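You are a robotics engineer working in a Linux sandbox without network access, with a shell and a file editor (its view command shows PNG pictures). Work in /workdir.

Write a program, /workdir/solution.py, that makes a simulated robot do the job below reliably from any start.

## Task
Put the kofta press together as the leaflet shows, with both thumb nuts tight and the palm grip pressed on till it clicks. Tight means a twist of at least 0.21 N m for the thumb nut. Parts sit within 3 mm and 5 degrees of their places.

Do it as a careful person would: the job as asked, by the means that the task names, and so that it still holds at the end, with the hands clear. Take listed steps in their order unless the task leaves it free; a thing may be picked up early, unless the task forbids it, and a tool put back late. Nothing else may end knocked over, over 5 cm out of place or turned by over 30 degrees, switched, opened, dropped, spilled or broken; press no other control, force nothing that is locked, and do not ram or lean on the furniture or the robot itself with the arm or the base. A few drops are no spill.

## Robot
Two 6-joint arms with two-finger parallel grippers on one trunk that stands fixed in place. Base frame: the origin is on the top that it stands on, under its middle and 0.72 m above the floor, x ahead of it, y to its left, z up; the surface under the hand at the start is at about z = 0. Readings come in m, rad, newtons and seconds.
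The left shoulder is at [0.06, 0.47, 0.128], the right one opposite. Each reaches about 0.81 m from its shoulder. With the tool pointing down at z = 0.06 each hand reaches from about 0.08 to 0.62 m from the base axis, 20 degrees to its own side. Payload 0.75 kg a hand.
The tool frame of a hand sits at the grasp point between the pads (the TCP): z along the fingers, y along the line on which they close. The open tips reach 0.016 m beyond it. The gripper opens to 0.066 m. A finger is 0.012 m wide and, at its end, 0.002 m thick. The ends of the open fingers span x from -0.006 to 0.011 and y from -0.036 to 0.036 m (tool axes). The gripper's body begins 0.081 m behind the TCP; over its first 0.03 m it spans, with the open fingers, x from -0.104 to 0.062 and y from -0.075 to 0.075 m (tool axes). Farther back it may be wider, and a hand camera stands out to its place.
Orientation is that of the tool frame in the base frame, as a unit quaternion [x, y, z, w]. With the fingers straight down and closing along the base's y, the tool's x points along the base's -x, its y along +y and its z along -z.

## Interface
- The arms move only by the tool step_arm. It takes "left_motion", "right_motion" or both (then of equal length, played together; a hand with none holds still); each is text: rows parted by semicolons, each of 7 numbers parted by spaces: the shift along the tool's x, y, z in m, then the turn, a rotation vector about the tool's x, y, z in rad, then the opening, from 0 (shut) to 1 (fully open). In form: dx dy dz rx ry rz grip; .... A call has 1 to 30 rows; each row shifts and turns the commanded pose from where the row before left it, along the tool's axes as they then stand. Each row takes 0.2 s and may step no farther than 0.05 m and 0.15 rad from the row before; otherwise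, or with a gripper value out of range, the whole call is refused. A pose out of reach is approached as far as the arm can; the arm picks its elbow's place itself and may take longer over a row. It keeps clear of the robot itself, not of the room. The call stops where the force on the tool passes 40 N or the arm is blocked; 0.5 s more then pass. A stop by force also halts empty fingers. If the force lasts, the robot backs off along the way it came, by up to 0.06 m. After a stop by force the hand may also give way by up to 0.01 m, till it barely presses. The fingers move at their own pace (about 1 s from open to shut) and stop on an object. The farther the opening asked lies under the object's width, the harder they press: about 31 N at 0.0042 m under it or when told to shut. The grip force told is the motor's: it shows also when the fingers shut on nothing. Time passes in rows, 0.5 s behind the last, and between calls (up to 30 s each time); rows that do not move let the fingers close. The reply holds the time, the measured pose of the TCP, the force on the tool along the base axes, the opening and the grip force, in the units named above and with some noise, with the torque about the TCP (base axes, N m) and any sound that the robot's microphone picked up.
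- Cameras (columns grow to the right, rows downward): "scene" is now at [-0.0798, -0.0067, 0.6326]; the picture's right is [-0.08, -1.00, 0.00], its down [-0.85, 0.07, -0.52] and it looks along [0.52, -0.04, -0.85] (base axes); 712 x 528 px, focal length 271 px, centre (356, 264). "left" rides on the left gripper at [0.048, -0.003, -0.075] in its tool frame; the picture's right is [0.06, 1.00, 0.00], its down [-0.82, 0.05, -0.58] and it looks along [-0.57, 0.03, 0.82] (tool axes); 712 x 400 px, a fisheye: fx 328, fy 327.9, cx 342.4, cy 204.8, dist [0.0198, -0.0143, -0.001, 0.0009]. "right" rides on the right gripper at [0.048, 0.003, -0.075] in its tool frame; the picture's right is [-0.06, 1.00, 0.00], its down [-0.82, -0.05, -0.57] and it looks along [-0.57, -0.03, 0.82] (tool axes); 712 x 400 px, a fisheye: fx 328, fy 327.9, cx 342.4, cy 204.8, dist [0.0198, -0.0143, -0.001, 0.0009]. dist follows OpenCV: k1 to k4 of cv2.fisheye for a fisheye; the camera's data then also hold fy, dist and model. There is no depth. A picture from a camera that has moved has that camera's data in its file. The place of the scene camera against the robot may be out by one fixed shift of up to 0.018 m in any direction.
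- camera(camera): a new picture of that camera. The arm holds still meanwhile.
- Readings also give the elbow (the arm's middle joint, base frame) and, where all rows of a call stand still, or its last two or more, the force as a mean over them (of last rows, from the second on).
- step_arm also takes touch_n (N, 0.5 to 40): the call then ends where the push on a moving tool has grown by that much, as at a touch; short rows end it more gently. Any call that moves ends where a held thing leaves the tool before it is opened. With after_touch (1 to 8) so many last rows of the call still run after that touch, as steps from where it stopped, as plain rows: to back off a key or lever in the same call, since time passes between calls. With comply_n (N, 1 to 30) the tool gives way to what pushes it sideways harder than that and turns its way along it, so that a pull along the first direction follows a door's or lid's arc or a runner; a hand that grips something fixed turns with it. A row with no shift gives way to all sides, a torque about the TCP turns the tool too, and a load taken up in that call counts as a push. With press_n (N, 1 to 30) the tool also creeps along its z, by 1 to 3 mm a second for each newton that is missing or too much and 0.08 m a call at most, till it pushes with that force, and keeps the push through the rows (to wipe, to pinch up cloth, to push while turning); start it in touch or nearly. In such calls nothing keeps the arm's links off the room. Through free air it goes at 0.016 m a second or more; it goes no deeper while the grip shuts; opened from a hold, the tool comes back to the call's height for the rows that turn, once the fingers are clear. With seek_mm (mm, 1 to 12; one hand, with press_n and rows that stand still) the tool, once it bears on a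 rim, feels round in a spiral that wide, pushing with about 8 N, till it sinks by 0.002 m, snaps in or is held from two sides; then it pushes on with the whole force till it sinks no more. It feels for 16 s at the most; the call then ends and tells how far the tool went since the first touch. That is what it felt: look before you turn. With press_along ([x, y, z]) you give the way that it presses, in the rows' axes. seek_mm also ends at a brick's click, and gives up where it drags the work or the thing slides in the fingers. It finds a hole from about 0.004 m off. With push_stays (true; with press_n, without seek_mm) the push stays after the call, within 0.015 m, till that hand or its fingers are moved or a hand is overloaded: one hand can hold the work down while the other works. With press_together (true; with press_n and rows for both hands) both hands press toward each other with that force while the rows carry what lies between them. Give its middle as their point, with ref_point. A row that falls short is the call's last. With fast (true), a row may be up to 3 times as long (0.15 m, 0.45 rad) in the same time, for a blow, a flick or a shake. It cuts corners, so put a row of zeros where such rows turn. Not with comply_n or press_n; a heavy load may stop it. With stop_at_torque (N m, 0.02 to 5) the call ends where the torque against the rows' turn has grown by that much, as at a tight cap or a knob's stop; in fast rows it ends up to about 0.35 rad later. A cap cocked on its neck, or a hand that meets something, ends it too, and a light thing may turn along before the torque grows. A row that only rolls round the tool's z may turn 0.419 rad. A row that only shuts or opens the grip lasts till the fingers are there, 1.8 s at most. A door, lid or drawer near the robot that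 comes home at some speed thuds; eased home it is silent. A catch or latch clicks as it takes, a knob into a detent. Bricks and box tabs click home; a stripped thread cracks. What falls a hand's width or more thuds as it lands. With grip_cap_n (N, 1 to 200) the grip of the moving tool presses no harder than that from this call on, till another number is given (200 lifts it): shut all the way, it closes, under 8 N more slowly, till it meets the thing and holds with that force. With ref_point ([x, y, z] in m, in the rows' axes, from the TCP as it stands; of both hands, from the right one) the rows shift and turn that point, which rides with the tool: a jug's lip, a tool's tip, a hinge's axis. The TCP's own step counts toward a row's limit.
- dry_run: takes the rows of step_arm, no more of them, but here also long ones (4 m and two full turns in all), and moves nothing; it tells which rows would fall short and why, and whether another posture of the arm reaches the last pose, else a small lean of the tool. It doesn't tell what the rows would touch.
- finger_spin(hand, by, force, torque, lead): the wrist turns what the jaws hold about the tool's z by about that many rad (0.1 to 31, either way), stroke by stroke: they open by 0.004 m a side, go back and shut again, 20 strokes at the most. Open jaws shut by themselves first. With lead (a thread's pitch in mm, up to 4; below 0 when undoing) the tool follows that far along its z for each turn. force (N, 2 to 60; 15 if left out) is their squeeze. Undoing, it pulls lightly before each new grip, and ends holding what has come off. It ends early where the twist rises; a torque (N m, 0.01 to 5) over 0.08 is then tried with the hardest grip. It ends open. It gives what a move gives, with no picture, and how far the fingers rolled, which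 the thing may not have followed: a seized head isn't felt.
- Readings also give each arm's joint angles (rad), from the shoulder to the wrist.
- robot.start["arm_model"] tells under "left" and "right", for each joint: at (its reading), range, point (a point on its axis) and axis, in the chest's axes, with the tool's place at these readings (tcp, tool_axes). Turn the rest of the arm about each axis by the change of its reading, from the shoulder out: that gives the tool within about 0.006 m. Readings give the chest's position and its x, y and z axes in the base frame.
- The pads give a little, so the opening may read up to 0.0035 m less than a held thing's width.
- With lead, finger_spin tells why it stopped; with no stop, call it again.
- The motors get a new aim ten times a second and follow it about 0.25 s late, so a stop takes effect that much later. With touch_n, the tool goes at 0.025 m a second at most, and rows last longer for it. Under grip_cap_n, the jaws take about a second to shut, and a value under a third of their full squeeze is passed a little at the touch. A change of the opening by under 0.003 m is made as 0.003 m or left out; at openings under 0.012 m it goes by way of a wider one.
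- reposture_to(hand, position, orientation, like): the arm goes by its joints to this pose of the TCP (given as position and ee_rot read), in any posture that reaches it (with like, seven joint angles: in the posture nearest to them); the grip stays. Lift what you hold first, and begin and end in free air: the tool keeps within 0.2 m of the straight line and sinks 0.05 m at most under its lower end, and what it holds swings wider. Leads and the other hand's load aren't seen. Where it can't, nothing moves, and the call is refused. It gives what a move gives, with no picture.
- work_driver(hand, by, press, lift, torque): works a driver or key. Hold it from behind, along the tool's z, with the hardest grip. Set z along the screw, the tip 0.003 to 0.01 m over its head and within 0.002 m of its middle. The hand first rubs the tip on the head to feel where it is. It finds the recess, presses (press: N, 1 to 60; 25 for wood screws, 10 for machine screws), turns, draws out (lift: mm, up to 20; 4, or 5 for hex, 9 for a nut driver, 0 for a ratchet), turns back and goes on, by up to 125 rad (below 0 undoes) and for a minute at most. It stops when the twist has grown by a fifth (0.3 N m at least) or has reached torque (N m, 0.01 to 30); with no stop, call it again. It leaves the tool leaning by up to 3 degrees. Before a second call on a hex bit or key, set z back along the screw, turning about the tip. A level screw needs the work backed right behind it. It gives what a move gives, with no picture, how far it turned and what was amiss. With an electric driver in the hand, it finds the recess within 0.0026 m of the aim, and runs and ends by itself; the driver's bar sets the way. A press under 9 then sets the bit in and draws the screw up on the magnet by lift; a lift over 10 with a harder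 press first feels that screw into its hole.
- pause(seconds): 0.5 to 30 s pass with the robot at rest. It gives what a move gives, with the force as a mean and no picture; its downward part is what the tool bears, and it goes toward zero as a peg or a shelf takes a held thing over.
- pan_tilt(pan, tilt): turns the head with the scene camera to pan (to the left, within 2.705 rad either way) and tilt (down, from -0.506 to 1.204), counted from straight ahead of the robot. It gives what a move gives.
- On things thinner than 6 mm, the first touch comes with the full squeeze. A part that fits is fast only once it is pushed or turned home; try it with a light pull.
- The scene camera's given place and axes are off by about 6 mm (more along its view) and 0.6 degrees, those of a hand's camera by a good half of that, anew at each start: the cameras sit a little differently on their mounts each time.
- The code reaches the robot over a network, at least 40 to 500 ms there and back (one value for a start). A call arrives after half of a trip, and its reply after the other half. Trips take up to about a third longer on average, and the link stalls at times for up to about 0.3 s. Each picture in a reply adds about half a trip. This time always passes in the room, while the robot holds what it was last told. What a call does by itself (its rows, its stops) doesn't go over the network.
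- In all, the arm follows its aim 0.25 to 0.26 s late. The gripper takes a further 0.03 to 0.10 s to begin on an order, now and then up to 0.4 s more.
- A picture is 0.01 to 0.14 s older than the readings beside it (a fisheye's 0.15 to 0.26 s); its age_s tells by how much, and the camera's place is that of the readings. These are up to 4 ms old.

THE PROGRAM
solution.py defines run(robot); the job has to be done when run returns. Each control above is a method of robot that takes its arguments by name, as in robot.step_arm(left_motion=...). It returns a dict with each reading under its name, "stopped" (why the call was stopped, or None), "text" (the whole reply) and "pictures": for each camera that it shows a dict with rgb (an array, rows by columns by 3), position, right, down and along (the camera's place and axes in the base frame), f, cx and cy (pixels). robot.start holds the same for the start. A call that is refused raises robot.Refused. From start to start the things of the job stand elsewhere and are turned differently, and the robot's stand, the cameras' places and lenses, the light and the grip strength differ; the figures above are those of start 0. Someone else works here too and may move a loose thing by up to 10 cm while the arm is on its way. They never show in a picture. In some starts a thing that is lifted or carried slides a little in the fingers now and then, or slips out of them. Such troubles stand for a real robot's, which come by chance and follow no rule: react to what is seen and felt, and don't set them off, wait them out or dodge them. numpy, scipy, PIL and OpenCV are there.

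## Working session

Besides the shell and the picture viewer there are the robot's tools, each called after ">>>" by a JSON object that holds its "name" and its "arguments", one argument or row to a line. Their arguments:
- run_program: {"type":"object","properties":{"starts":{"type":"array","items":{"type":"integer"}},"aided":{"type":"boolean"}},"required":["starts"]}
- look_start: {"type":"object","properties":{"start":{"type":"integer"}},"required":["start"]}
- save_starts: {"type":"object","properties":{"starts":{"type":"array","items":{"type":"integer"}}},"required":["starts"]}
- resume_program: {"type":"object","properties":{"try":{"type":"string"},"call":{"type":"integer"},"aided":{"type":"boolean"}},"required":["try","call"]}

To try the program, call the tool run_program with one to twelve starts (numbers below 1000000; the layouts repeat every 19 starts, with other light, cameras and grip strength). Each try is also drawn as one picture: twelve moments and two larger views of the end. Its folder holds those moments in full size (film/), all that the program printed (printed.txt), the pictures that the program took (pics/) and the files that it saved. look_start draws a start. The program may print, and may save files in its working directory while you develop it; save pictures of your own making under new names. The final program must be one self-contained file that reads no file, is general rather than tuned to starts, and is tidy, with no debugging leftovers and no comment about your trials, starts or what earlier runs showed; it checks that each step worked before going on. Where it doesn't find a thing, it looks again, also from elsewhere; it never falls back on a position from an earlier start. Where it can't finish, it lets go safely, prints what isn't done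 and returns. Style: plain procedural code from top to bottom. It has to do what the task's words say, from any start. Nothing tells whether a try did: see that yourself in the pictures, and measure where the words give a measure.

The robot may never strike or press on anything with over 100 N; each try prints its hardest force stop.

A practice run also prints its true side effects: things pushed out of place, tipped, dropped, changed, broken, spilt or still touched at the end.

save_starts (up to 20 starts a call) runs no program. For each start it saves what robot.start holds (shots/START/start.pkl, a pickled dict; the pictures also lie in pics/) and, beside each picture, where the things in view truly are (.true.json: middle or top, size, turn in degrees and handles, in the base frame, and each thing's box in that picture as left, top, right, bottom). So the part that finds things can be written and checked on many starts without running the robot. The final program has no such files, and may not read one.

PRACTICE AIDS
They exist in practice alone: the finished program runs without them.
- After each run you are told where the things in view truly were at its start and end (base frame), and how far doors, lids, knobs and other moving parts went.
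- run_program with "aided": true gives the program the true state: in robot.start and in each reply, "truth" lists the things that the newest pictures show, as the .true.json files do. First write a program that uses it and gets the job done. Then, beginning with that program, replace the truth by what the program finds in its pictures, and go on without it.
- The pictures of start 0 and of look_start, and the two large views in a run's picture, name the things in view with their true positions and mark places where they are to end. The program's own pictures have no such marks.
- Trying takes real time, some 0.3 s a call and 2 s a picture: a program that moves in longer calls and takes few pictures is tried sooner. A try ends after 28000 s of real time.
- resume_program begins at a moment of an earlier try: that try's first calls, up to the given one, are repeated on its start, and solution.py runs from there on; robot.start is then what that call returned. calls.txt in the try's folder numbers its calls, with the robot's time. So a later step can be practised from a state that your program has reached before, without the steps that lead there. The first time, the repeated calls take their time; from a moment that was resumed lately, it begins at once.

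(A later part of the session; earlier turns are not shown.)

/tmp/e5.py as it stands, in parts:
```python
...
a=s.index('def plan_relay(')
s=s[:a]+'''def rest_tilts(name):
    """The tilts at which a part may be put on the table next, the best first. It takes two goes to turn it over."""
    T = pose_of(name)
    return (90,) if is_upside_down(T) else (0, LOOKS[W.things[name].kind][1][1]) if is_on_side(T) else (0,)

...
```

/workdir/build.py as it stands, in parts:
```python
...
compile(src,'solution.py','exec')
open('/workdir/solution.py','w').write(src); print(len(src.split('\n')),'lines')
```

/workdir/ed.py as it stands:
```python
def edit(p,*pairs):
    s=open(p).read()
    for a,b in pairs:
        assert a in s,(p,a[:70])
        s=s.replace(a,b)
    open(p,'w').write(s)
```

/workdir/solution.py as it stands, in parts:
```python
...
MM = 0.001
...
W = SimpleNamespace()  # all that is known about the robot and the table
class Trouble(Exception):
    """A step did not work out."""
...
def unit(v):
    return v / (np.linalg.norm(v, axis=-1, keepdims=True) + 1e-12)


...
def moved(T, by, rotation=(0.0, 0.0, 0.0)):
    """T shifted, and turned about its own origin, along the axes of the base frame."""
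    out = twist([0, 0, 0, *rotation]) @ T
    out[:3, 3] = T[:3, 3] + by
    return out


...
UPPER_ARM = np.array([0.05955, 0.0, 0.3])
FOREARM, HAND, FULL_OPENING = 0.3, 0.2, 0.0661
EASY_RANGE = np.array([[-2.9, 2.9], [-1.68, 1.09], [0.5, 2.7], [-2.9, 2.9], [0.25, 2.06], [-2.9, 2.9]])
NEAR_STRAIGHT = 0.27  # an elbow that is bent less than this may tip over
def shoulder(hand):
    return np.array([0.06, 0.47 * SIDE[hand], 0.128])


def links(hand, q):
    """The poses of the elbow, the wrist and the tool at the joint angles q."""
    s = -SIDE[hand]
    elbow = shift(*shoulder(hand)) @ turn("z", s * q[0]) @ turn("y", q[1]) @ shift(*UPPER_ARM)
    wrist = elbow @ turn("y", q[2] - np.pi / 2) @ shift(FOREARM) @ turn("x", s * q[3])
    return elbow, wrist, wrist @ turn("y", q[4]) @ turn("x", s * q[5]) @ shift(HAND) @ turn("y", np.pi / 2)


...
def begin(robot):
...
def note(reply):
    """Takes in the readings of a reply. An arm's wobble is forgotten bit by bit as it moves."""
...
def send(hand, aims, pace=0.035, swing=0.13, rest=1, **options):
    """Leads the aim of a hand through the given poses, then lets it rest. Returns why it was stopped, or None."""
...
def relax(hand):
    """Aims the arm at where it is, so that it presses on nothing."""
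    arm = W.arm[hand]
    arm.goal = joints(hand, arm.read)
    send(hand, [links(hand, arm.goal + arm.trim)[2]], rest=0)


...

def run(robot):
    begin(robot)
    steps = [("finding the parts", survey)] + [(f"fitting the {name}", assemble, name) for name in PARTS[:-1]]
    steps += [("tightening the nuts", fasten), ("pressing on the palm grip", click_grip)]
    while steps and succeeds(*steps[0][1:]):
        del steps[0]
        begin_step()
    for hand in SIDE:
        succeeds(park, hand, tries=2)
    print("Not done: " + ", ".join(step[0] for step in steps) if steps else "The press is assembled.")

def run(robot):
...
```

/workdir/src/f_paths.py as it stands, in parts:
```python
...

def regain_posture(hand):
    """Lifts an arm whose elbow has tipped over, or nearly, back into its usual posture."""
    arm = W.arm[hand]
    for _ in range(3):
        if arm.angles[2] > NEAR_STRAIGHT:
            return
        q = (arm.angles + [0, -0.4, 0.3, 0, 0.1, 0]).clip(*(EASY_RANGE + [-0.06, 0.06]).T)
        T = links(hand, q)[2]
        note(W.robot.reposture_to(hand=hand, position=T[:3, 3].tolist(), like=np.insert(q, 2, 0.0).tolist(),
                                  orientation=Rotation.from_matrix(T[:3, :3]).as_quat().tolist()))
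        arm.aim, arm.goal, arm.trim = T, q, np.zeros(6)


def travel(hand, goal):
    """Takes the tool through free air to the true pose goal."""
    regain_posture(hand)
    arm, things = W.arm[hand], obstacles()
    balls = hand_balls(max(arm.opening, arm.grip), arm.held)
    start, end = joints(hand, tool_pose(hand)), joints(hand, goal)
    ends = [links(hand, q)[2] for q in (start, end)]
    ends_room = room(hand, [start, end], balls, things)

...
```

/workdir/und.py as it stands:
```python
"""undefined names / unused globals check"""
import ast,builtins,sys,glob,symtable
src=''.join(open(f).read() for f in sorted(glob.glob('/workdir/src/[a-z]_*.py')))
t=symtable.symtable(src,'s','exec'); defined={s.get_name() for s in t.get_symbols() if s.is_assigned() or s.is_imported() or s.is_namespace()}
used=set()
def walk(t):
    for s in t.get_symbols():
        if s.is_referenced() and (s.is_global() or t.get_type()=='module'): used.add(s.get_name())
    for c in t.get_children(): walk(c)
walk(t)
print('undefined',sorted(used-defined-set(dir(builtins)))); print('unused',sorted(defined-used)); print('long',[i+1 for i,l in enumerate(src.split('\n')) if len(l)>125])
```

>>> {"name": "resume_program", "arguments": {
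  "try": "027_start120",
  "call": 171
}}

```text
start 120: the program ran to its end; ended at 468 s after 4 calls; force stops 0; side effects: none; picture: runs/035_start120/film.png
truly, at the start (base frame, m): press base middle [0.545, 0.024, 0.096], turned 173.0 degrees; drip cup middle [0.242, -0.098, 0.01], turned 129.0 degrees; leg sleeve middle [0.362, 0.029, 0.025], turned 8.0 degrees; leg sleeve middle [0.595, 0.297, 0.025], turned -141.0 degrees; ring cradle middle [0.425, 0.292, 0.02], turned -88.0 degrees; brass nozzle middle [0.424, 0.448, 0.022], turned 4.0 degrees; steel barrel middle [0.263, 0.156, 0.04], turned 73.0 degrees; piston middle [0.431, -0.1, 0.066], turned -13.0 degrees; barrel guide middle [0.367, -0.249, 0.009], turned 162.0 degrees; yoke bar middle [0.515, 0.295, 0.02], turned -88.0 degrees; thumb nut middle [0.508, -0.248, 0.007], turned -78.0 degrees; thumb nut middle [0.44, -0.165, 0.007], turned -50.0 degrees; palm grip middle [0.304, 0.036, 0.014], turned -13.0 degrees; wooden rest middle [0.465, 0.293, 0.008], turned -88.0 degrees; drying board middle [0.325, 0.34, 0.022], turned -90.0 degrees; leaflet middle [0.727, 0.355, 0.133], turned -91.0 degrees
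truly, at the end (base frame, m): press base middle [0.337, 0.07, 0.096], turned -146.0 degrees; drip cup middle [0.247, -0.102, 0.01], turned 126.0 degrees; leg sleeve middle [0.183, 0.008, 0.025], turned -8.0 degrees; leg sleeve middle [0.595, 0.297, 0.025], turned -141.0 degrees; ring cradle middle [0.425, 0.292, 0.02], turned -88.0 degrees; brass nozzle middle [0.424, 0.448, 0.022], turned 4.0 degrees; steel barrel middle [0.263, 0.156, 0.04], turned 73.0 degrees; piston middle [0.431, -0.1, 0.066], turned -13.0 degrees; barrel guide middle [0.367, -0.249, 0.009], turned 162.0 degrees; yoke bar middle [0.515, 0.295, 0.02], turned -88.0 degrees; thumb nut middle [0.508, -0.248, 0.007], turned -78.0 degrees; thumb nut middle [0.44, -0.165, 0.007], turned -50.0 degrees; palm grip middle [0.126, 0.13, 0.014], turned -44.0 degrees; leaflet middle [0.727, 0.355, 0.133], turned -91.0 degrees; wooden rest middle [0.465, 0.293, 0.008], turned -88.0 degrees; drying board middle [0.325, 0.34, 0.022], turned -90.0 degrees
at [1.255 1.236 0.155 0.009 1.765 2.557] [ 0.243 -0.096  0.024]
reposture_to [1.255 0.836 0.    0.455 0.009 1.865 2.557] [1.255, 1.093, 0.0, 0.035, 0.009, 2.086, 2.555] [0.2293, -0.0538, 0.1425] [ 0.243 -0.096  0.024] None []
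reposture_to [1.255 0.693 0.    0.44  0.009 2.12  2.555] [1.257, 0.986, 0.0, 0.033, 0.009, 2.21, 2.555] [0.22, -0.0256, 0.2027] [ 0.229 -0.051  0.168] None []
reposture_to [1.257 0.586 0.    0.44  0.009 2.12  2.555] [1.257, 0.892, 0.0, 0.033, 0.009, 2.211, 2.555] [0.2173, -0.0171, 0.2507] [0.21  0.007 0.249] None []
step_arm None [0.339, 0.639, 0.0, 0.061, 0.007, 2.206, 1.152] [0.4996, 0.3136, 0.3684] [0.398 0.399 0.358] stopped in row 30 (left hand): the arm was blocked; the commanded pose is now the measured one ['stopped in row 30 (left hand): the arm was blocked; the commanded pose is now the measured one']
the left arm was stopped on its way: stopped in row 30 (left hand): the arm was blocked; the commanded pose is now the measured one
```

>>> {"name": "resume_program", "arguments": {
  "try": "027_start120",
  "call": 175
}}

```text
start 120: the program ran to its end; ended at 479 s after 3 calls; force stops 0; side effects: none; picture: runs/036_start120/film.png
truly, at the start (base frame, m): press base middle [0.545, 0.024, 0.096], turned 173.0 degrees; drip cup middle [0.242, -0.098, 0.01], turned 129.0 degrees; leg sleeve middle [0.362, 0.029, 0.025], turned 8.0 degrees; leg sleeve middle [0.595, 0.297, 0.025], turned -141.0 degrees; ring cradle middle [0.425, 0.292, 0.02], turned -88.0 degrees; brass nozzle middle [0.424, 0.448, 0.022], turned 4.0 degrees; steel barrel middle [0.263, 0.156, 0.04], turned 73.0 degrees; piston middle [0.431, -0.1, 0.066], turned -13.0 degrees; barrel guide middle [0.367, -0.249, 0.009], turned 162.0 degrees; yoke bar middle [0.515, 0.295, 0.02], turned -88.0 degrees; thumb nut middle [0.508, -0.248, 0.007], turned -78.0 degrees; thumb nut middle [0.44, -0.165, 0.007], turned -50.0 degrees; palm grip middle [0.304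, 0.036, 0.014], turned -13.0 degrees; wooden rest middle [0.465, 0.293, 0.008], turned -88.0 degrees; drying board middle [0.325, 0.34, 0.022], turned -90.0 degrees; leaflet middle [0.727, 0.355, 0.133], turned -91.0 degrees
truly, at the end (base frame, m): press base middle [0.337, 0.07, 0.096], turned -146.0 degrees; drip cup middle [0.247, -0.102, 0.01], turned 126.0 degrees; leg sleeve middle [0.183, 0.008, 0.025], turned -8.0 degrees; leg sleeve middle [0.595, 0.297, 0.025], turned -141.0 degrees; ring cradle middle [0.425, 0.292, 0.02], turned -88.0 degrees; brass nozzle middle [0.424, 0.448, 0.022], turned 4.0 degrees; steel barrel middle [0.263, 0.156, 0.04], turned 73.0 degrees; piston middle [0.431, -0.1, 0.066], turned -13.0 degrees; barrel guide middle [0.367, -0.249, 0.009], turned 162.0 degrees; yoke bar middle [0.515, 0.295, 0.02], turned -88.0 degrees; thumb nut middle [0.508, -0.248, 0.007], turned -78.0 degrees; thumb nut middle [0.44, -0.165, 0.007], turned -50.0 degrees; palm grip middle [0.126, 0.13, 0.014], turned -44.0 degrees; drying board middle [0.325, 0.34, 0.022], turned -90.0 degrees
at [0.801 0.834 0.035 0.005 2.21  1.859] [0.41  0.108 0.28 ]
reposture_to [0.801 0.434 0.    0.44  0.005 2.12  1.859] [0.801, 0.457, 0.0, 0.452, 0.007, 2.114, 1.859] [0.3697, 0.1486, 0.3573] [0.41  0.108 0.28 ] None []
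step_arm None [-0.264, -0.353, 0.0, 1.506, 0.002, 1.834, 0.22] [0.308, 0.5368, 0.3548] [0.305 0.536 0.357] None []
step_arm None [-0.405, -0.466, 0.0, 1.653, 0.002, 1.794, -0.002] [0.2702, 0.5595, 0.3381] [0.268 0.56  0.341] None []
```

```bash
cd /workdir && python - <<'E'
from ed import edit
edit('src/f_paths.py',
('''    """Lifts an arm whose elbow has tipped over, or nearly, back into its usual posture."""
    arm = W.arm[hand]
    for _ in range(3):
''','''    """Lifts an arm whose elbow has tipped over, or nearly, and bends it the usual way while the hand sinks a little."""
    arm = W.arm[hand]
    for lift in (0.3, -0.05, -0.05):
'''),
('''        q = (arm.angles + [0, -0.4, 0.3, 0, 0.1, 0]).clip(*(EASY_RANGE + [-0.06, 0.06]).T)
''','''        bend = 0.44 - arm.angles[2]
        q = (arm.angles + [0, -lift - bend / 2, bend, 0, lift - bend / 2, 0]).clip(*(EASY_RANGE + [-0.06, 0.06]).T)
'''))
import glob
tail=open('/workdir/solution.py').read().split('\ndef run(robot):\n')[-1]
src=''.join(open(f).read() for f in sorted(glob.glob('/workdir/src/[a-z]_*.py')))
open('/workdir/solution.py','w').write(src+'\ndef run(robot):\n'+tail)
E
python und.py
```

```text
undefined []
unused ['run']
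long []
```

>>> {"name": "resume_program", "arguments": {
  "try": "027_start120",
  "call": 171
}}

```text
start 120: the program ran to its end; ended at 468 s after 4 calls; force stops 0; side effects: none; picture: runs/037_start120/film.png
truly, at the start (base frame, m): press base middle [0.545, 0.024, 0.096], turned 173.0 degrees; drip cup middle [0.242, -0.098, 0.01], turned 129.0 degrees; leg sleeve middle [0.362, 0.029, 0.025], turned 8.0 degrees; leg sleeve middle [0.595, 0.297, 0.025], turned -141.0 degrees; ring cradle middle [0.425, 0.292, 0.02], turned -88.0 degrees; brass nozzle middle [0.424, 0.448, 0.022], turned 4.0 degrees; steel barrel middle [0.263, 0.156, 0.04], turned 73.0 degrees; piston middle [0.431, -0.1, 0.066], turned -13.0 degrees; barrel guide middle [0.367, -0.249, 0.009], turned 162.0 degrees; yoke bar middle [0.515, 0.295, 0.02], turned -88.0 degrees; thumb nut middle [0.508, -0.248, 0.007], turned -78.0 degrees; thumb nut middle [0.44, -0.165, 0.007], turned -50.0 degrees; palm grip middle [0.304, 0.036, 0.014], turned -13.0 degrees; wooden rest middle [0.465, 0.293, 0.008], turned -88.0 degrees; drying board middle [0.325, 0.34, 0.022], turned -90.0 degrees; leaflet middle [0.727, 0.355, 0.133], turned -91.0 degrees
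truly, at the end (base frame, m): press base middle [0.33, 0.088, 0.096], turned -157.0 degrees; drip cup middle [0.247, -0.102, 0.01], turned 126.0 degrees; leg sleeve middle [0.183, 0.008, 0.025], turned -8.0 degrees; leg sleeve middle [0.595, 0.297, 0.025], turned -141.0 degrees; ring cradle middle [0.425, 0.292, 0.02], turned -88.0 degrees; brass nozzle middle [0.424, 0.448, 0.022], turned 4.0 degrees; steel barrel middle [0.263, 0.156, 0.04], turned 73.0 degrees; piston middle [0.431, -0.1, 0.066], turned -13.0 degrees; barrel guide middle [0.367, -0.249, 0.009], turned 162.0 degrees; yoke bar middle [0.515, 0.295, 0.02], turned -88.0 degrees; thumb nut middle [0.508, -0.248, 0.007], turned -78.0 degrees; thumb nut middle [0.44, -0.165, 0.007], turned -50.0 degrees; palm grip middle [0.126, 0.13, 0.014], turned -44.0 degrees; leaflet middle [0.727, 0.355, 0.133], turned -91.0 degrees; wooden rest middle [0.465, 0.293, 0.008], turned -88.0 degrees; drying board middle [0.325, 0.34, 0.022], turned -90.0 degrees
at [1.255 1.236 0.155 0.009 1.765 2.557] [ 0.243 -0.096  0.024]
reposture_to [1.255 0.793 0.    0.44  0.009 1.922 2.557] [1.257, 1.042, 0.0, 0.035, 0.007, 2.133, 2.555] [0.226, -0.0435, 0.1709] [ 0.243 -0.096  0.024] None []
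reposture_to [1.257 0.889 0.    0.44  0.007 1.881 2.555] [1.255, 1.105, 0.0, 0.033, 0.007, 2.103, 2.555] [0.2283, -0.0504, 0.1366] [ 0.225 -0.04   0.195] None []
reposture_to [1.255 0.952 0.    0.44  0.007 1.85  2.555] [1.255, 1.168, 0.0, 0.031, 0.007, 2.07, 2.555] [0.2306, -0.0566, 0.102] [ 0.228 -0.052  0.143] None []
step_arm None [0.321, 0.757, 0.0, 0.08, 0.007, 2.201, 1.127] [0.5273, 0.3131, 0.3073] [0.423 0.407 0.326] stopped in row 30 (left hand): the arm was blocked; the commanded pose is now the measured one ['stopped in row 30 (left hand): the arm was blocked; the commanded pose is now the measured one']
the left arm was stopped on its way: stopped in row 30 (left hand): the arm was blocked; the commanded pose is now the measured one
```

>>> {"name": "resume_program", "arguments": {
  "try": "027_start120",
  "call": 174
}}

```text
start 120: the program ran to its end; ended at 472 s after 4 calls; force stops 0; side effects: none; picture: runs/038_start120/film.png
truly, at the start (base frame, m): press base middle [0.545, 0.024, 0.096], turned 173.0 degrees; drip cup middle [0.242, -0.098, 0.01], turned 129.0 degrees; leg sleeve middle [0.362, 0.029, 0.025], turned 8.0 degrees; leg sleeve middle [0.595, 0.297, 0.025], turned -141.0 degrees; ring cradle middle [0.425, 0.292, 0.02], turned -88.0 degrees; brass nozzle middle [0.424, 0.448, 0.022], turned 4.0 degrees; steel barrel middle [0.263, 0.156, 0.04], turned 73.0 degrees; piston middle [0.431, -0.1, 0.066], turned -13.0 degrees; barrel guide middle [0.367, -0.249, 0.009], turned 162.0 degrees; yoke bar middle [0.515, 0.295, 0.02], turned -88.0 degrees; thumb nut middle [0.508, -0.248, 0.007], turned -78.0 degrees; thumb nut middle [0.44, -0.165, 0.007], turned -50.0 degrees; palm grip middle [0.304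, 0.036, 0.014], turned -13.0 degrees; wooden rest middle [0.465, 0.293, 0.008], turned -88.0 degrees; drying board middle [0.325, 0.34, 0.022], turned -90.0 degrees; leaflet middle [0.727, 0.355, 0.133], turned -91.0 degrees
truly, at the end (base frame, m): press base middle [0.342, 0.09, 0.096], turned -153.0 degrees; drip cup middle [0.247, -0.102, 0.01], turned 126.0 degrees; leg sleeve middle [0.183, 0.008, 0.025], turned -8.0 degrees; leg sleeve middle [0.595, 0.297, 0.025], turned -141.0 degrees; ring cradle middle [0.425, 0.292, 0.02], turned -88.0 degrees; brass nozzle middle [0.424, 0.448, 0.022], turned 4.0 degrees; steel barrel middle [0.263, 0.156, 0.04], turned 73.0 degrees; piston middle [0.431, -0.1, 0.066], turned -13.0 degrees; barrel guide middle [0.367, -0.249, 0.009], turned 162.0 degrees; yoke bar middle [0.515, 0.295, 0.02], turned -88.0 degrees; thumb nut middle [0.508, -0.248, 0.007], turned -78.0 degrees; thumb nut middle [0.44, -0.165, 0.007], turned -50.0 degrees; palm grip middle [0.126, 0.13, 0.014], turned -44.0 degrees; leaflet middle [0.727, 0.355, 0.133], turned -91.0 degrees; wooden rest middle [0.465, 0.293, 0.008], turned -88.0 degrees; drying board middle [0.325, 0.34, 0.022], turned -90.0 degrees
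at [1.255 1.175 0.157 0.007 1.826 2.557] [ 0.241 -0.089  0.06 ]
reposture_to [1.255 0.734 0.    0.44  0.007 1.985 2.557] [1.257, 0.983, 0.0, 0.033, 0.007, 2.197, 2.555] [0.2212, -0.0281, 0.2041] [ 0.241 -0.089  0.06 ] None []
reposture_to [1.257 0.829 0.    0.44  0.007 1.944 2.555] [1.257, 1.045, 0.0, 0.031, 0.007, 2.164, 2.555] [0.224, -0.0378, 0.1705] [ 0.22  -0.023  0.227] None []
reposture_to [1.257 0.89  0.    0.44  0.007 1.91  2.555] [1.255, 1.107, 0.0, 0.031, 0.007, 2.129, 2.555] [0.2269, -0.0462, 0.1368] [ 0.223 -0.038  0.176] None []
step_arm None [0.337, 0.733, 0.0, 0.087, 0.007, 2.196, 1.145] [0.5216, 0.3075, 0.3176] [0.415 0.409 0.333] stopped in row 30 (left hand): the arm was blocked; the commanded pose is now the measured one ['stopped in row 30 (left hand): the arm was blocked; the commanded pose is now the measured one']
the left arm was stopped on its way: stopped in row 30 (left hand): the arm was blocked; the commanded pose is now the measured one
```

```bash
cd /workdir && python - <<'E'
import glob
src=''.join(open(f).read() for f in sorted(glob.glob('/workdir/src/[a-z]_*.py')))
src+='''
def run(robot):
    begin(robot)
    np.set_printoptions(precision=3,suppress=True,linewidth=200)
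    h='left'; a=W.arm[h]; print('at',a.angles,a.read[:3,3])
    def go(el,q2,pitch,out=0.0,q0=1.255,**k):
        q1=el-(q2-0.196)/2
        q=np.array([q0,q1,q2,0,pitch+np.pi/2-q1-q2,2.555]); T=links(h,q)[2]
        w=T[:3,3]-HAND*T[:3,2]-shoulder(h)
        r=send(h,[moved(T,unit(w)*out)],rest=2,**k)
        print(f'el {el} q2 {q2} out {out}:',a.angles[[1,2,4]],a.read[:3,3],r and r[:40])
    for rep,(d,out) in enumerate([(0.06,0.0),(0.06,0.004),(0.03,0.002),(0.1,0.0)]):
        print('--- flip')
        go(1.1,0.2,1.45); go(0.75,0.2,1.35); go(0.7,0.34,1.35)
        print('--- unflip')
        go(0.7,0.196,1.35,out); go(0.7+d,0.196,1.35,out); go(0.7+d,0.3,1.35); go(0.7+d,0.5,1.35)
'''
open('/workdir/solution.py','w').write(src)
E
```

```text
(no output)
```

>>> {"name": "resume_program", "arguments": {
  "try": "027_start120",
  "call": 174
}}

```text
start 120: the program ran to its end; ended at 505 s after 28 calls; force stops 0; side effects: none; picture: runs/039_start120/film.png
truly, at the start (base frame, m): press base middle [0.545, 0.024, 0.096], turned 173.0 degrees; drip cup middle [0.242, -0.098, 0.01], turned 129.0 degrees; leg sleeve middle [0.362, 0.029, 0.025], turned 8.0 degrees; leg sleeve middle [0.595, 0.297, 0.025], turned -141.0 degrees; ring cradle middle [0.425, 0.292, 0.02], turned -88.0 degrees; brass nozzle middle [0.424, 0.448, 0.022], turned 4.0 degrees; steel barrel middle [0.263, 0.156, 0.04], turned 73.0 degrees; piston middle [0.431, -0.1, 0.066], turned -13.0 degrees; barrel guide middle [0.367, -0.249, 0.009], turned 162.0 degrees; yoke bar middle [0.515, 0.295, 0.02], turned -88.0 degrees; thumb nut middle [0.508, -0.248, 0.007], turned -78.0 degrees; thumb nut middle [0.44, -0.165, 0.007], turned -50.0 degrees; palm grip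 middle [0.304, 0.036, 0.014], turned -13.0 degrees; wooden rest middle [0.465, 0.293, 0.008], turned -88.0 degrees; drying board middle [0.325, 0.34, 0.022], turned -90.0 degrees; leaflet middle [0.727, 0.355, 0.133], turned -91.0 degrees
truly, at the end (base frame, m): press base middle [0.337, 0.07, 0.096], turned -146.0 degrees; drip cup middle [0.247, -0.102, 0.01], turned 126.0 degrees; leg sleeve middle [0.183, 0.008, 0.025], turned -8.0 degrees; ring cradle middle [0.425, 0.292, 0.02], turned -88.0 degrees; brass nozzle middle [0.424, 0.448, 0.022], turned 4.0 degrees; steel barrel middle [0.263, 0.156, 0.04], turned 73.0 degrees; piston middle [0.431, -0.1, 0.066], turned -13.0 degrees; barrel guide middle [0.367, -0.249, 0.009], turned 162.0 degrees; thumb nut middle [0.508, -0.248, 0.007], turned -78.0 degrees; thumb nut middle [0.44, -0.165, 0.007], turned -50.0 degrees; palm grip middle [0.126, 0.13, 0.014], turned -44.0 degrees
at [1.255 1.175 0.157 0.007 1.826 2.557] [ 0.241 -0.089  0.06 ]
--- flip
el 1.1 q2 0.2 out 0.0: [1.122 0.15  1.745] [ 0.248 -0.108  0.094] None
el 0.75 q2 0.2 out 0.0: [0.75  0.182 1.983] [ 0.225 -0.038  0.291] None
el 0.7 q2 0.34 out 0.0: [0.733 0.07  2.091] [ 0.217 -0.015  0.326] None
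--- unflip
el 0.7 q2 0.196 out 0.0: [0.733 0.112 2.068] [ 0.219 -0.02   0.316] None
el 0.76 q2 0.196 out 0.0: [0.766 0.12  2.004] [ 0.225 -0.037  0.298] None
el 0.76 q2 0.3 out 0.0: [0.773 0.11  2.012] [ 0.225 -0.036  0.298] None
el 0.76 q2 0.5 out 0.0: [0.792 0.072 2.03 ] [ 0.225 -0.036  0.297] out of reach
--- flip
el 1.1 q2 0.2 out 0.0: [0.822 0.045 2.035] [ 0.226 -0.04   0.289] out of reach
el 0.75 q2 0.2 out 0.0: [0.805 0.136 2.002] [ 0.228 -0.043  0.275] None
el 0.7 q2 0.34 out 0.0: [0.794 0.035 2.105] [ 0.221 -0.022  0.303] None
--- unflip
el 0.7 q2 0.196 out 0.004: [0.737 0.171 2.032] [ 0.222 -0.026  0.299] None
el 0.76 q2 0.196 out 0.004: [0.754 0.197 1.958] [ 0.227 -0.042  0.285] None
el 0.76 q2 0.3 out 0.0: [0.668 0.429 1.841] [ 0.228 -0.043  0.268] None
el 0.76 q2 0.5 out 0.0: [0.606 0.555 1.778] [ 0.226 -0.039  0.265] None
--- flip
el 1.1 q2 0.2 out 0.0: [1.059 0.286 1.677] [ 0.249 -0.107  0.091] None
el 0.75 q2 0.2 out 0.0: [0.712 0.274 1.93 ] [ 0.226 -0.039  0.287] None
el 0.7 q2 0.34 out 0.0: [0.611 0.415 1.906] [ 0.221 -0.023  0.3  ] None
--- unflip
el 0.7 q2 0.196 out 0.002: [0.646 0.304 1.967] [ 0.221 -0.021  0.312] None
el 0.73 q2 0.196 out 0.002: [0.698 0.262 1.958] [ 0.224 -0.033  0.297] None
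el 0.73 q2 0.3 out 0.0: [0.658 0.389 1.892] [ 0.225 -0.034  0.283] None
el 0.73 q2 0.5 out 0.0: [0.576 0.548 1.813] [ 0.223 -0.028  0.281] None
--- flip
el 1.1 q2 0.2 out 0.0: [1.056 0.29  1.676] [ 0.25  -0.106  0.092] None
el 0.75 q2 0.2 out 0.0: [0.728 0.237 1.95 ] [ 0.228 -0.038  0.289] None
el 0.7 q2 0.34 out 0.0: [0.618 0.4   1.918] [ 0.222 -0.022  0.3  ] None
--- unflip
el 0.7 q2 0.196 out 0.0: [0.616 0.363 1.937] [ 0.221 -0.02   0.311] None
el 0.7999999999999999 q2 0.196 out 0.0: [0.745 0.307 1.866] [ 0.232 -0.054  0.262] None
el 0.7999999999999999 q2 0.3 out 0.0: [0.737 0.374 1.827] [ 0.233 -0.057  0.248] None
el 0.7999999999999999 q2 0.5 out 0.0: [0.653 0.541 1.744] [ 0.231 -0.051  0.245] None
```

```bash
cd /workdir && python - <<'E'
import re
s=open('src/f_paths.py').read()
a=s.index('def regain_posture'); b=s.index('def travel')
s=s[:a]+'''def regain_posture(hand):
    """Bends an elbow that has tipped over the usual way again: the arm rises at full stretch and bends as it sinks."""
    arm = W.arm[hand]
    for lift in (0.3, 0.15, 0.15):
        if arm.angles[2] < NEAR_STRAIGHT:
            q = (arm.angles + [0, -lift, 0, 0, lift, 0]).clip(*EASY_RANGE.T)
            q[2] = np.arctan2(UPPER_ARM[0], UPPER_ARM[2])
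            _, wrist, tool = links(hand, q)
            send(hand, [moved(tool, 4 * MM * unit(wrist[:3, 3] - shoulder(hand)))], rest=8)
            send(hand, [links(hand, q + [0, sink, bend, 0, -sink - bend, 0])[2]
                        for sink, bend in ((0.06, 0), (0.04, 0.1), (-0.04, 0.3))], rest=2)
    if arm.angles[2] < NEAR_STRAIGHT:
        raise Trouble(f"the {hand} elbow has tipped over")


'''+s[b:]
open('src/f_paths.py','w').write(s)
import glob
src=''.join(open(f).read() for f in sorted(glob.glob('/workdir/src/[a-z]_*.py')))
src+='''
def run(robot):
    begin(robot)
    np.set_printoptions(precision=3,suppress=True,linewidth=200)
    h='left'; a=W.arm[h]; print('at',a.angles,a.read[:3,3])
    global send
    old=send; L=[]
    def send(*x,**k):
        r=old(*x,**k); L.append(f'{a.angles[2]:.2f} z{a.read[2,3]:.2f}'+(' '+r[:12] if r else '')); return r
    def go(el,q2,pitch,out=0.0,q0=1.255,**k):
        q1=el-(q2-0.196)/2
        q=np.array([q0,q1,q2,0,pitch+np.pi/2-q1-q2,2.555]); T=links(h,q)[2]
        w=T[:3,3]-HAND*T[:3,2]-shoulder(h)
        send(h,[moved(T,unit(w)*out)],**k)
    def regain():
        L.clear()
        try: regain_posture(h)
        except Trouble as e: print(e)
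        print('   regain',L,a.angles[[1,2,4]],(a.aim-a.read)[:3,3]); L.clear()
    regain()
    for el,pitch,bend in [(0.85,1.3,0.34),(0.85,1.3,0.6),(0.8,1.45,0.5),(0.85,1.0,0.3),(0.85,1.2,0.8)]:
        go(el,0.196,pitch,0.004,rest=12); go(el-0.1,0.196,pitch,rest=0); go(el-0.15,0.3,pitch,rest=0); go(el-0.15,bend,pitch,rest=2)
        print('flip',L,a.angles[[1,2,4]]); relax(h)
        regain()
'''
open('/workdir/solution.py','w').write(src)
E
python und.py
```

```text
undefined []
unused ['run']
long []
```

>>> {"name": "resume_program", "arguments": {
  "try": "027_start120",
  "call": 174
}}

```text
start 120: the program ran to its end; ended at 501 s after 31 calls; force stops 0; side effects: none; picture: runs/040_start120/film.png
truly, at the start (base frame, m): press base middle [0.545, 0.024, 0.096], turned 173.0 degrees; drip cup middle [0.242, -0.098, 0.01], turned 129.0 degrees; leg sleeve middle [0.362, 0.029, 0.025], turned 8.0 degrees; leg sleeve middle [0.595, 0.297, 0.025], turned -141.0 degrees; ring cradle middle [0.425, 0.292, 0.02], turned -88.0 degrees; brass nozzle middle [0.424, 0.448, 0.022], turned 4.0 degrees; steel barrel middle [0.263, 0.156, 0.04], turned 73.0 degrees; piston middle [0.431, -0.1, 0.066], turned -13.0 degrees; barrel guide middle [0.367, -0.249, 0.009], turned 162.0 degrees; yoke bar middle [0.515, 0.295, 0.02], turned -88.0 degrees; thumb nut middle [0.508, -0.248, 0.007], turned -78.0 degrees; thumb nut middle [0.44, -0.165, 0.007], turned -50.0 degrees; palm grip middle [0.304, 0.036, 0.014], turned -13.0 degrees; wooden rest middle [0.465, 0.293, 0.008], turned -88.0 degrees; drying board middle [0.325, 0.34, 0.022], turned -90.0 degrees; leaflet middle [0.727, 0.355, 0.133], turned -91.0 degrees
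truly, at the end (base frame, m): press base middle [0.337, 0.07, 0.096], turned -146.0 degrees; drip cup middle [0.247, -0.102, 0.01], turned 126.0 degrees; leg sleeve middle [0.183, 0.008, 0.025], turned -8.0 degrees; leg sleeve middle [0.595, 0.297, 0.025], turned -141.0 degrees; ring cradle middle [0.425, 0.292, 0.02], turned -88.0 degrees; brass nozzle middle [0.424, 0.448, 0.022], turned 4.0 degrees; steel barrel middle [0.263, 0.156, 0.04], turned 73.0 degrees; piston middle [0.431, -0.1, 0.066], turned -13.0 degrees; barrel guide middle [0.367, -0.249, 0.009], turned 162.0 degrees; yoke bar middle [0.515, 0.295, 0.02], turned -88.0 degrees; thumb nut middle [0.508, -0.248, 0.007], turned -78.0 degrees; thumb nut middle [0.44, -0.165, 0.007], turned -50.0 degrees; palm grip middle [0.126, 0.13, 0.014], turned -44.0 degrees
at [1.255 1.175 0.157 0.007 1.826 2.557] [ 0.241 -0.089  0.06 ]
   regain ['0.14 z0.21 out of reach', '0.04 z0.17', '0.10 z0.20 out of reach', '0.04 z0.16', '0.15 z0.19 out of reach', '0.46 z0.14'] [0.888 0.463 1.817] [-0.001  0.001  0.001]
flip ['0.26 z0.22 out of reach', '0.31 z0.29', '0.35 z0.31', '0.38 z0.31'] [0.616 0.379 1.885]
   regain [] [0.6   0.424 1.857] [-0.001  0.001  0.004]
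flip ['0.24 z0.26 out of reach', '0.34 z0.28', '0.39 z0.30', '0.64 z0.30'] [0.501 0.637 1.745]
   regain [] [0.499 0.667 1.719] [-0.001  0.002  0.007]
flip ['0.29 z0.26 out of reach', '0.35 z0.30', '0.37 z0.32', '0.52 z0.32'] [0.508 0.518 2.011]
   regain [] [0.506 0.543 2.   ] [-0.     0.001  0.006]
flip ['0.26 z0.27 out of reach', '0.22 z0.29', '0.26 z0.33', '0.30 z0.32'] [0.672 0.3   1.616]
   regain [] [0.674 0.297 1.609] [-0.001  0.001 -0.001]
flip ['0.26 z0.27 out of reach', '0.27 z0.28', '0.23 z0.30', '0.79 z0.29'] [0.428 0.787 1.578]
   regain [] [0.426 0.789 1.578] [ 0. -0.  0.]
```

```bash
cd /workdir && python - <<'E'
s=open('src/f_paths.py').read()
a=s.index('def regain_posture'); b=s.index('def travel')
s=s[:a]+'''def regain_posture(hand):
    """Bends an elbow that has tipped over the usual way again: the arm rises at full stretch and bends as it sinks."""
    arm = W.arm[hand]
    for lift in (0.35, 0.2, 0.2):
        if arm.angles[2] < NEAR_STRAIGHT:
            q = (arm.angles + [0, -lift, 0, 0, lift, 0]).clip(*EASY_RANGE.T)
            q[2] = np.arctan2(UPPER_ARM[0], UPPER_ARM[2])
            for sink, bend, beyond in ((0, 0, 2 * MM), (0.1, 0, 2 * MM), (0.08, 0.1, 0), (0, 0.3, 0)):
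                _, wrist, tool = links(hand, q + [0, sink, bend, 0, -sink - bend, 0])
                send(hand, [moved(tool, beyond * unit(wrist[:3, 3] - shoulder(hand)))], rest=2)
    if arm.angles[2] < NEAR_STRAIGHT:
        raise Trouble(f"the {hand} elbow has tipped over")


'''+s[b:]
open('src/f_paths.py','w').write(s)
import glob
src=''.join(open(f).read() for f in sorted(glob.glob('/workdir/src/[a-z]_*.py')))
src+='''
def run(robot):
    begin(robot)
    np.set_printoptions(precision=3,suppress=True,linewidth=200)
    h='left'; a=W.arm[h]; print('at',a.angles,a.read[:3,3])
    global send
    old=send; L=[]
    def send(*x,**k):
        r=old(*x,**k); L.append(f'{a.angles[2]:.2f} z{a.read[2,3]:.2f}'+(' '+r[:12] if r else '')); return r
    def go(el,q2,pitch,out=0.0,q0=1.255,**k):
        q1=el-(q2-0.196)/2
        q=np.array([q0,q1,q2,0,pitch+np.pi/2-q1-q2,2.555]); T=links(h,q)[2]
        w=T[:3,3]-HAND*T[:3,2]-shoulder(h)
        send(h,[moved(T,unit(w)*out)],**k)
    def regain():
        L.clear()
        try: regain_posture(h)
        except Trouble as e: print(e)
        print('   regain',L,a.angles[[1,2,4]],(a.aim-a.read)[:3,3]); L.clear()
    regain()
    for el,pitch,bend in [(0.95,1.3,0.34),(0.95,1.3,0.6),(0.95,1.45,0.5),(0.95,1.0,0.3),(0.95,1.2,0.8)]:
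        go(el,0.196,pitch,0.002,rest=15); go(el-0.15,0.196,pitch,0.001,rest=0); go(el-0.2,0.3,pitch,rest=0); go(el-0.2,bend,pitch,rest=2)
        print('flip',L,a.angles[[1,2,4]]); relax(h)
        regain()
'''
open('/workdir/solution.py','w').write(src)
E
python und.py
```

```text
undefined []
unused ['run']
long []
```

>>> {"name": "resume_program", "arguments": {
  "try": "027_start120",
  "call": 174
}}

```text
start 120: the program ran to its end; ended at 512 s after 29 calls; force stops 0; side effects: none; picture: runs/041_start120/film.png
truly, at the start (base frame, m): press base middle [0.545, 0.024, 0.096], turned 173.0 degrees; drip cup middle [0.242, -0.098, 0.01], turned 129.0 degrees; leg sleeve middle [0.362, 0.029, 0.025], turned 8.0 degrees; leg sleeve middle [0.595, 0.297, 0.025], turned -141.0 degrees; ring cradle middle [0.425, 0.292, 0.02], turned -88.0 degrees; brass nozzle middle [0.424, 0.448, 0.022], turned 4.0 degrees; steel barrel middle [0.263, 0.156, 0.04], turned 73.0 degrees; piston middle [0.431, -0.1, 0.066], turned -13.0 degrees; barrel guide middle [0.367, -0.249, 0.009], turned 162.0 degrees; yoke bar middle [0.515, 0.295, 0.02], turned -88.0 degrees; thumb nut middle [0.508, -0.248, 0.007], turned -78.0 degrees; thumb nut middle [0.44, -0.165, 0.007], turned -50.0 degrees; palm grip middle [0.304, 0.036, 0.014], turned -13.0 degrees; wooden rest middle [0.465, 0.293, 0.008], turned -88.0 degrees; drying board middle [0.325, 0.34, 0.022], turned -90.0 degrees; leaflet middle [0.727, 0.355, 0.133], turned -91.0 degrees
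truly, at the end (base frame, m): press base middle [0.337, 0.07, 0.096], turned -146.0 degrees; drip cup middle [0.247, -0.102, 0.01], turned 126.0 degrees; leg sleeve middle [0.183, 0.008, 0.025], turned -8.0 degrees; ring cradle middle [0.425, 0.292, 0.02], turned -88.0 degrees; brass nozzle middle [0.424, 0.448, 0.022], turned 4.0 degrees; steel barrel middle [0.263, 0.156, 0.04], turned 73.0 degrees; piston middle [0.431, -0.1, 0.066], turned -13.0 degrees; barrel guide middle [0.367, -0.249, 0.009], turned 162.0 degrees; yoke bar middle [0.515, 0.295, 0.02], turned -88.0 degrees; thumb nut middle [0.508, -0.248, 0.007], turned -78.0 degrees; thumb nut middle [0.44, -0.165, 0.007], turned -50.0 degrees; palm grip middle [0.126, 0.13, 0.014], turned -44.0 degrees
at [1.255 1.175 0.157 0.007 1.826 2.557] [ 0.241 -0.089  0.06 ]
   regain ['0.14 z0.25', '0.19 z0.21', '0.21 z0.20', '0.48 z0.16'] [0.829 0.485 1.763] [ 0.     0.001 -0.001]
flip ['0.34 z0.20', '0.29 z0.27', '0.35 z0.29', '0.37 z0.29'] [0.656 0.37  1.834]
   regain [] [0.649 0.372 1.833] [ 0.001 -0.001 -0.003]
flip ['0.26 z0.20', '0.26 z0.26', '0.33 z0.29', '0.61 z0.29'] [0.536 0.611 1.716]
   regain [] [0.529 0.611 1.714] [ 0.001 -0.001 -0.004]
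flip ['0.31 z0.20 out of reach', '0.24 z0.24 out of reach', '0.35 z0.28', '0.54 z0.27'] [0.59  0.539 1.899]
   regain [] [0.583 0.564 1.883] [-0.001  0.     0.003]
flip ['0.30 z0.21', '0.39 z0.27', '0.41 z0.31', '0.42 z0.31'] [0.648 0.424 1.51 ]
   regain [] [0.613 0.518 1.459] [-0.    -0.001  0.009]
flip ['0.29 z0.20', '0.28 z0.26', '0.39 z0.29', '0.82 z0.27'] [0.45 0.82 1.51]
   regain [] [0.449 0.833 1.499] [-0.     0.001  0.003]
```

>>> {"name": "resume_program", "arguments": {
  "try": "027_start120",
  "call": 175
}}

```text
start 120: the program ran to its end; ended at 558 s after 61 calls; force stops 0; side effects: none; picture: runs/042_start120/film.png
truly, at the start (base frame, m): press base middle [0.545, 0.024, 0.096], turned 173.0 degrees; drip cup middle [0.242, -0.098, 0.01], turned 129.0 degrees; leg sleeve middle [0.362, 0.029, 0.025], turned 8.0 degrees; leg sleeve middle [0.595, 0.297, 0.025], turned -141.0 degrees; ring cradle middle [0.425, 0.292, 0.02], turned -88.0 degrees; brass nozzle middle [0.424, 0.448, 0.022], turned 4.0 degrees; steel barrel middle [0.263, 0.156, 0.04], turned 73.0 degrees; piston middle [0.431, -0.1, 0.066], turned -13.0 degrees; barrel guide middle [0.367, -0.249, 0.009], turned 162.0 degrees; yoke bar middle [0.515, 0.295, 0.02], turned -88.0 degrees; thumb nut middle [0.508, -0.248, 0.007], turned -78.0 degrees; thumb nut middle [0.44, -0.165, 0.007], turned -50.0 degrees; palm grip middle [0.304, 0.036, 0.014], turned -13.0 degrees; wooden rest middle [0.465, 0.293, 0.008], turned -88.0 degrees; drying board middle [0.325, 0.34, 0.022], turned -90.0 degrees; leaflet middle [0.727, 0.355, 0.133], turned -91.0 degrees
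truly, at the end (base frame, m): press base middle [0.337, 0.07, 0.096], turned -146.0 degrees; drip cup middle [0.247, -0.102, 0.01], turned 126.0 degrees; leg sleeve middle [0.183, 0.008, 0.025], turned -8.0 degrees; ring cradle middle [0.425, 0.292, 0.02], turned -88.0 degrees; brass nozzle middle [0.424, 0.448, 0.022], turned 4.0 degrees; steel barrel middle [0.263, 0.156, 0.04], turned 73.0 degrees; piston middle [0.431, -0.1, 0.066], turned -13.0 degrees; barrel guide middle [0.367, -0.249, 0.009], turned 162.0 degrees; yoke bar middle [0.515, 0.295, 0.02], turned -88.0 degrees; thumb nut middle [0.508, -0.248, 0.007], turned -78.0 degrees; thumb nut middle [0.44, -0.165, 0.007], turned -50.0 degrees; palm grip middle [0.126, 0.13, 0.014], turned -44.0 degrees
at [0.801 0.834 0.035 0.005 2.21  1.859] [0.41  0.108 0.28 ]
the left elbow has tipped over
   regain ['0.03 z0.28 out of reach', '0.16 z0.37', '0.11 z0.36', '0.04 z0.36 out of reach', '0.12 z0.40', '0.14 z0.37', '0.05 z0.35', '0.05 z0.35 out of reach', '0.10 z0.40', '0.10 z0.36', '0.09 z0.35', '0.04 z0.34 out of reach'] [0.73  0.045 1.998] [0. 0. 0.]
flip ['0.04 z0.33 out of reach', '0.04 z0.33 out of reach', '0.05 z0.33 out of reach', '0.07 z0.32 out of reach'] [0.754 0.065 2.016]
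the left elbow has tipped over
   regain ['0.04 z0.34 out of reach', '0.11 z0.42', '0.03 z0.41', '0.03 z0.41 out of reach', '0.14 z0.44 out of reach', '0.18 z0.43', '0.05 z0.42', '0.05 z0.41 out of reach', '0.13 z0.45', '0.16 z0.43', '0.08 z0.41', '0.06 z0.41 out of reach'] [0.588 0.056 1.993] [0. 0. 0.]
flip ['0.04 z0.40 out of reach', '0.05 z0.39 out of reach', '0.04 z0.36 out of reach', '0.04 z0.35 out of reach'] [0.717 0.038 2.019]
   regain ['0.13 z0.46', '0.15 z0.43', '0.06 z0.42', '0.03 z0.41 out of reach', '0.15 z0.45', '0.17 z0.42', '0.11 z0.41', '0.04 z0.40 out of reach', '0.15 z0.44 out of reach', '0.19 z0.43 out of reach', '0.36 z0.39', '0.51 z0.38'] [0.428 0.506 1.749] [-0.003  0.007  0.013]
flip ['0.28 z0.19 out of reach', '0.32 z0.24', '0.33 z0.27', '0.52 z0.27'] [0.611 0.517 1.911]
   regain [] [0.611 0.529 1.902] [0.002 0.001 0.002]
flip ['0.24 z0.21', '0.23 z0.27', '0.27 z0.30', '0.27 z0.30'] [0.742 0.271 1.574]
   regain [] [0.737 0.286 1.566] [0.001 0.001 0.002]
flip ['0.24 z0.19', '0.23 z0.25', '0.30 z0.28', '0.81 z0.27'] [0.469 0.813 1.511]
   regain [] [0.468 0.822 1.499] [0.001 0.001 0.002]
```

```bash
cd /workdir && python - <<'E'
s=open('src/f_paths.py').read()
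a=s.index('def regain_posture'); b=s.index('def travel')
s=s[:a]+'''def regain_posture(hand):
    """Lifts an arm whose elbow has tipped over, or nearly, back into its usual posture."""
    arm = W.arm[hand]
    q = (arm.angles + [0, -0.75, 0.8, 0, -0.05, 0]).clip(*EASY_RANGE.T)
    T = links(hand, q)[2]
    for _ in range(3):
        if arm.angles[2] > NEAR_STRAIGHT:
            return
        note(W.robot.reposture_to(hand=hand, position=T[:3, 3].tolist(), like=np.insert(q, 2, 0.0).tolist(),
                                  orientation=Rotation.from_matrix(T[:3, :3]).as_quat().tolist()))
        arm.aim, arm.goal, arm.trim = T, q, np.zeros(6)
    raise Trouble(f"the {hand} elbow has tipped over")


'''+s[b:]
open('src/f_paths.py','w').write(s)
import glob
src=''.join(open(f).read() for f in sorted(glob.glob('/workdir/src/[a-z]_*.py')))
src+='''
def run(robot):
    begin(robot)
    np.set_printoptions(precision=3,suppress=True,linewidth=200)
    a=W.arm['left']; print('at',a.angles,a.read[:3,3])
    class P:
        def __getattr__(s,k):
            def f(**x):
                r=getattr(robot,k)(**x)
                print(k,x.get('like') and np.array(x['like']),r['left_joint angles'],r['left_position'],x.get('position') and np.array(x['position']),r['stopped'],[l[:90] for l in r['text'].split('\\n') if not l.startswith(('right','left_','chest','head','stops'))])
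                return r
            return f
    W.robot=P()
    try: regain_posture('left')
    except Trouble as e:
        print(e); send('left',[],rest=4)
        try: regain_posture('left')
        except Trouble as e: print(e)
    send('left',[],rest=4)
'''
open('/workdir/solution.py','w').write(src)
E
python und.py
```

```text
undefined []
unused ['run']
long []
```

>>> {"name": "resume_program", "arguments": {
  "try": "027_start120",
  "call": 174
}}

```text
start 120: the program ran to its end; ended at 472 s after 8 calls; force stops 0; side effects: none; picture: runs/043_start120/film.png
truly, at the start (base frame, m): press base middle [0.545, 0.024, 0.096], turned 173.0 degrees; drip cup middle [0.242, -0.098, 0.01], turned 129.0 degrees; leg sleeve middle [0.362, 0.029, 0.025], turned 8.0 degrees; leg sleeve middle [0.595, 0.297, 0.025], turned -141.0 degrees; ring cradle middle [0.425, 0.292, 0.02], turned -88.0 degrees; brass nozzle middle [0.424, 0.448, 0.022], turned 4.0 degrees; steel barrel middle [0.263, 0.156, 0.04], turned 73.0 degrees; piston middle [0.431, -0.1, 0.066], turned -13.0 degrees; barrel guide middle [0.367, -0.249, 0.009], turned 162.0 degrees; yoke bar middle [0.515, 0.295, 0.02], turned -88.0 degrees; thumb nut middle [0.508, -0.248, 0.007], turned -78.0 degrees; thumb nut middle [0.44, -0.165, 0.007], turned -50.0 degrees; palm grip middle [0.304, 0.036, 0.014], turned -13.0 degrees; wooden rest middle [0.465, 0.293, 0.008], turned -88.0 degrees; drying board middle [0.325, 0.34, 0.022], turned -90.0 degrees; leaflet middle [0.727, 0.355, 0.133], turned -91.0 degrees
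truly, at the end (base frame, m): press base middle [0.337, 0.07, 0.096], turned -146.0 degrees; drip cup middle [0.247, -0.102, 0.01], turned 126.0 degrees; leg sleeve middle [0.183, 0.008, 0.025], turned -8.0 degrees; ring cradle middle [0.425, 0.292, 0.02], turned -88.0 degrees; brass nozzle middle [0.424, 0.448, 0.022], turned 4.0 degrees; steel barrel middle [0.263, 0.156, 0.04], turned 73.0 degrees; piston middle [0.431, -0.1, 0.066], turned -13.0 degrees; barrel guide middle [0.367, -0.249, 0.009], turned 162.0 degrees; yoke bar middle [0.515, 0.295, 0.02], turned -88.0 degrees; thumb nut middle [0.508, -0.248, 0.007], turned -78.0 degrees; thumb nut middle [0.44, -0.165, 0.007], turned -50.0 degrees; palm grip middle [0.126, 0.13, 0.014], turned -44.0 degrees
at [1.255 1.175 0.157 0.007 1.826 2.557] [ 0.241 -0.089  0.06 ]
reposture_to [1.255 0.425 0.    0.957 0.007 1.776 2.557] [1.257, 0.956, 0.0, 0.033, 0.009, 2.21, 2.555] [0.2192, -0.0237, 0.2172] [0.204 0.023 0.233] None ['clock: 462.2']
reposture_to [1.255 0.425 0.    0.957 0.007 1.776 2.557] [1.257, 0.956, 0.0, 0.033, 0.009, 2.21, 2.555] [0.2192, -0.0237, 0.2176] [0.204 0.023 0.233] None ['clock: 463.2']
reposture_to [1.255 0.425 0.    0.957 0.007 1.776 2.557] [1.257, 0.956, 0.0, 0.031, 0.009, 2.211, 2.555] [0.2193, -0.0235, 0.2181] [0.204 0.023 0.233] None ['clock: 464.2']
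the left elbow has tipped over
step_arm None [1.257, 0.955, 0.0, 0.031, 0.01, 2.211, 2.555] [0.2191, -0.0234, 0.219] None None ['clock: 466.4', "left joints allow a turn about the tool's z of: [5.585, -0.349]"]
reposture_to [1.257 0.205 0.    0.831 0.01  2.06  2.555] [1.257, 0.853, 0.0, 0.031, 0.01, 2.211, 2.555] [0.2152, -0.012, 0.271] [0.178 0.102 0.363] None ['clock: 467.7']
reposture_to [1.257 0.205 0.    0.831 0.01  2.06  2.555] [1.257, 0.853, 0.0, 0.03, 0.01, 2.211, 2.555] [0.2152, -0.0119, 0.2713] [0.178 0.102 0.363] None ['clock: 468.6']
reposture_to [1.257 0.205 0.    0.831 0.01  2.06  2.555] [1.257, 0.852, 0.0, 0.03, 0.01, 2.211, 2.555] [0.2153, -0.0117, 0.2717] [0.178 0.102 0.363] None ['clock: 469.6']
the left elbow has tipped over
step_arm None [1.257, 0.852, 0.0, 0.045, 0.009, 2.208, 2.555] [0.2156, -0.0123, 0.2681] None stopped in row 4 (left hand): the arm was blocked; the commanded pose is now the measured one ['clock: 471.7', "left joints allow a turn about the tool's z of: [0.0, 0.0]", 'stopped in row 4 (left hand): the arm was blocked; the commanded pose is now the measured ']
```

>>> {"name": "resume_program", "arguments": {
  "try": "043_start120",
  "call": 182
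}}

```text
start 120: the program ran to its end; ended at 475 s after 2 calls; force stops 0; side effects: none; picture: runs/044_start120/film.png
truly, at the start (base frame, m): press base middle [0.545, 0.024, 0.096], turned 173.0 degrees; drip cup middle [0.242, -0.098, 0.01], turned 129.0 degrees; leg sleeve middle [0.362, 0.029, 0.025], turned 8.0 degrees; leg sleeve middle [0.595, 0.297, 0.025], turned -141.0 degrees; ring cradle middle [0.425, 0.292, 0.02], turned -88.0 degrees; brass nozzle middle [0.424, 0.448, 0.022], turned 4.0 degrees; steel barrel middle [0.263, 0.156, 0.04], turned 73.0 degrees; piston middle [0.431, -0.1, 0.066], turned -13.0 degrees; barrel guide middle [0.367, -0.249, 0.009], turned 162.0 degrees; yoke bar middle [0.515, 0.295, 0.02], turned -88.0 degrees; thumb nut middle [0.508, -0.248, 0.007], turned -78.0 degrees; thumb nut middle [0.44, -0.165, 0.007], turned -50.0 degrees; palm grip middle [0.304, 0.036, 0.014], turned -13.0 degrees; wooden rest middle [0.465, 0.293, 0.008], turned -88.0 degrees; drying board middle [0.325, 0.34, 0.022], turned -90.0 degrees; leaflet middle [0.727, 0.355, 0.133], turned -91.0 degrees
truly, at the end (base frame, m): press base middle [0.337, 0.07, 0.096], turned -146.0 degrees; drip cup middle [0.247, -0.102, 0.01], turned 126.0 degrees; leg sleeve middle [0.183, 0.008, 0.025], turned -8.0 degrees; leg sleeve middle [0.595, 0.297, 0.025], turned -141.0 degrees; ring cradle middle [0.425, 0.292, 0.02], turned -88.0 degrees; brass nozzle middle [0.424, 0.448, 0.022], turned 4.0 degrees; steel barrel middle [0.263, 0.156, 0.04], turned 73.0 degrees; piston middle [0.431, -0.1, 0.066], turned -13.0 degrees; barrel guide middle [0.367, -0.249, 0.009], turned 162.0 degrees; yoke bar middle [0.515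, 0.295, 0.02], turned -88.0 degrees; thumb nut middle [0.508, -0.248, 0.007], turned -78.0 degrees; thumb nut middle [0.44, -0.165, 0.007], turned -50.0 degrees; palm grip middle [0.126, 0.13, 0.014], turned -44.0 degrees
at [1.257 0.852 0.045 0.009 2.208 2.555] [ 0.216 -0.012  0.268]
reposture_to [1.257 0.102 0.    0.845 0.009 2.06  2.555] [1.257, 0.129, 0.0, 0.84, 0.009, 2.066, 2.557] [0.1719, 0.1214, 0.3891] [0.17  0.127 0.397] None ['clock: 473.6']
step_arm None [1.257, 0.129, 0.0, 0.841, 0.009, 2.065, 2.557] [0.1718, 0.1215, 0.3888] None None ['clock: 475.1', "left joints allow a turn about the tool's z of: [5.585, -0.349]"]
```

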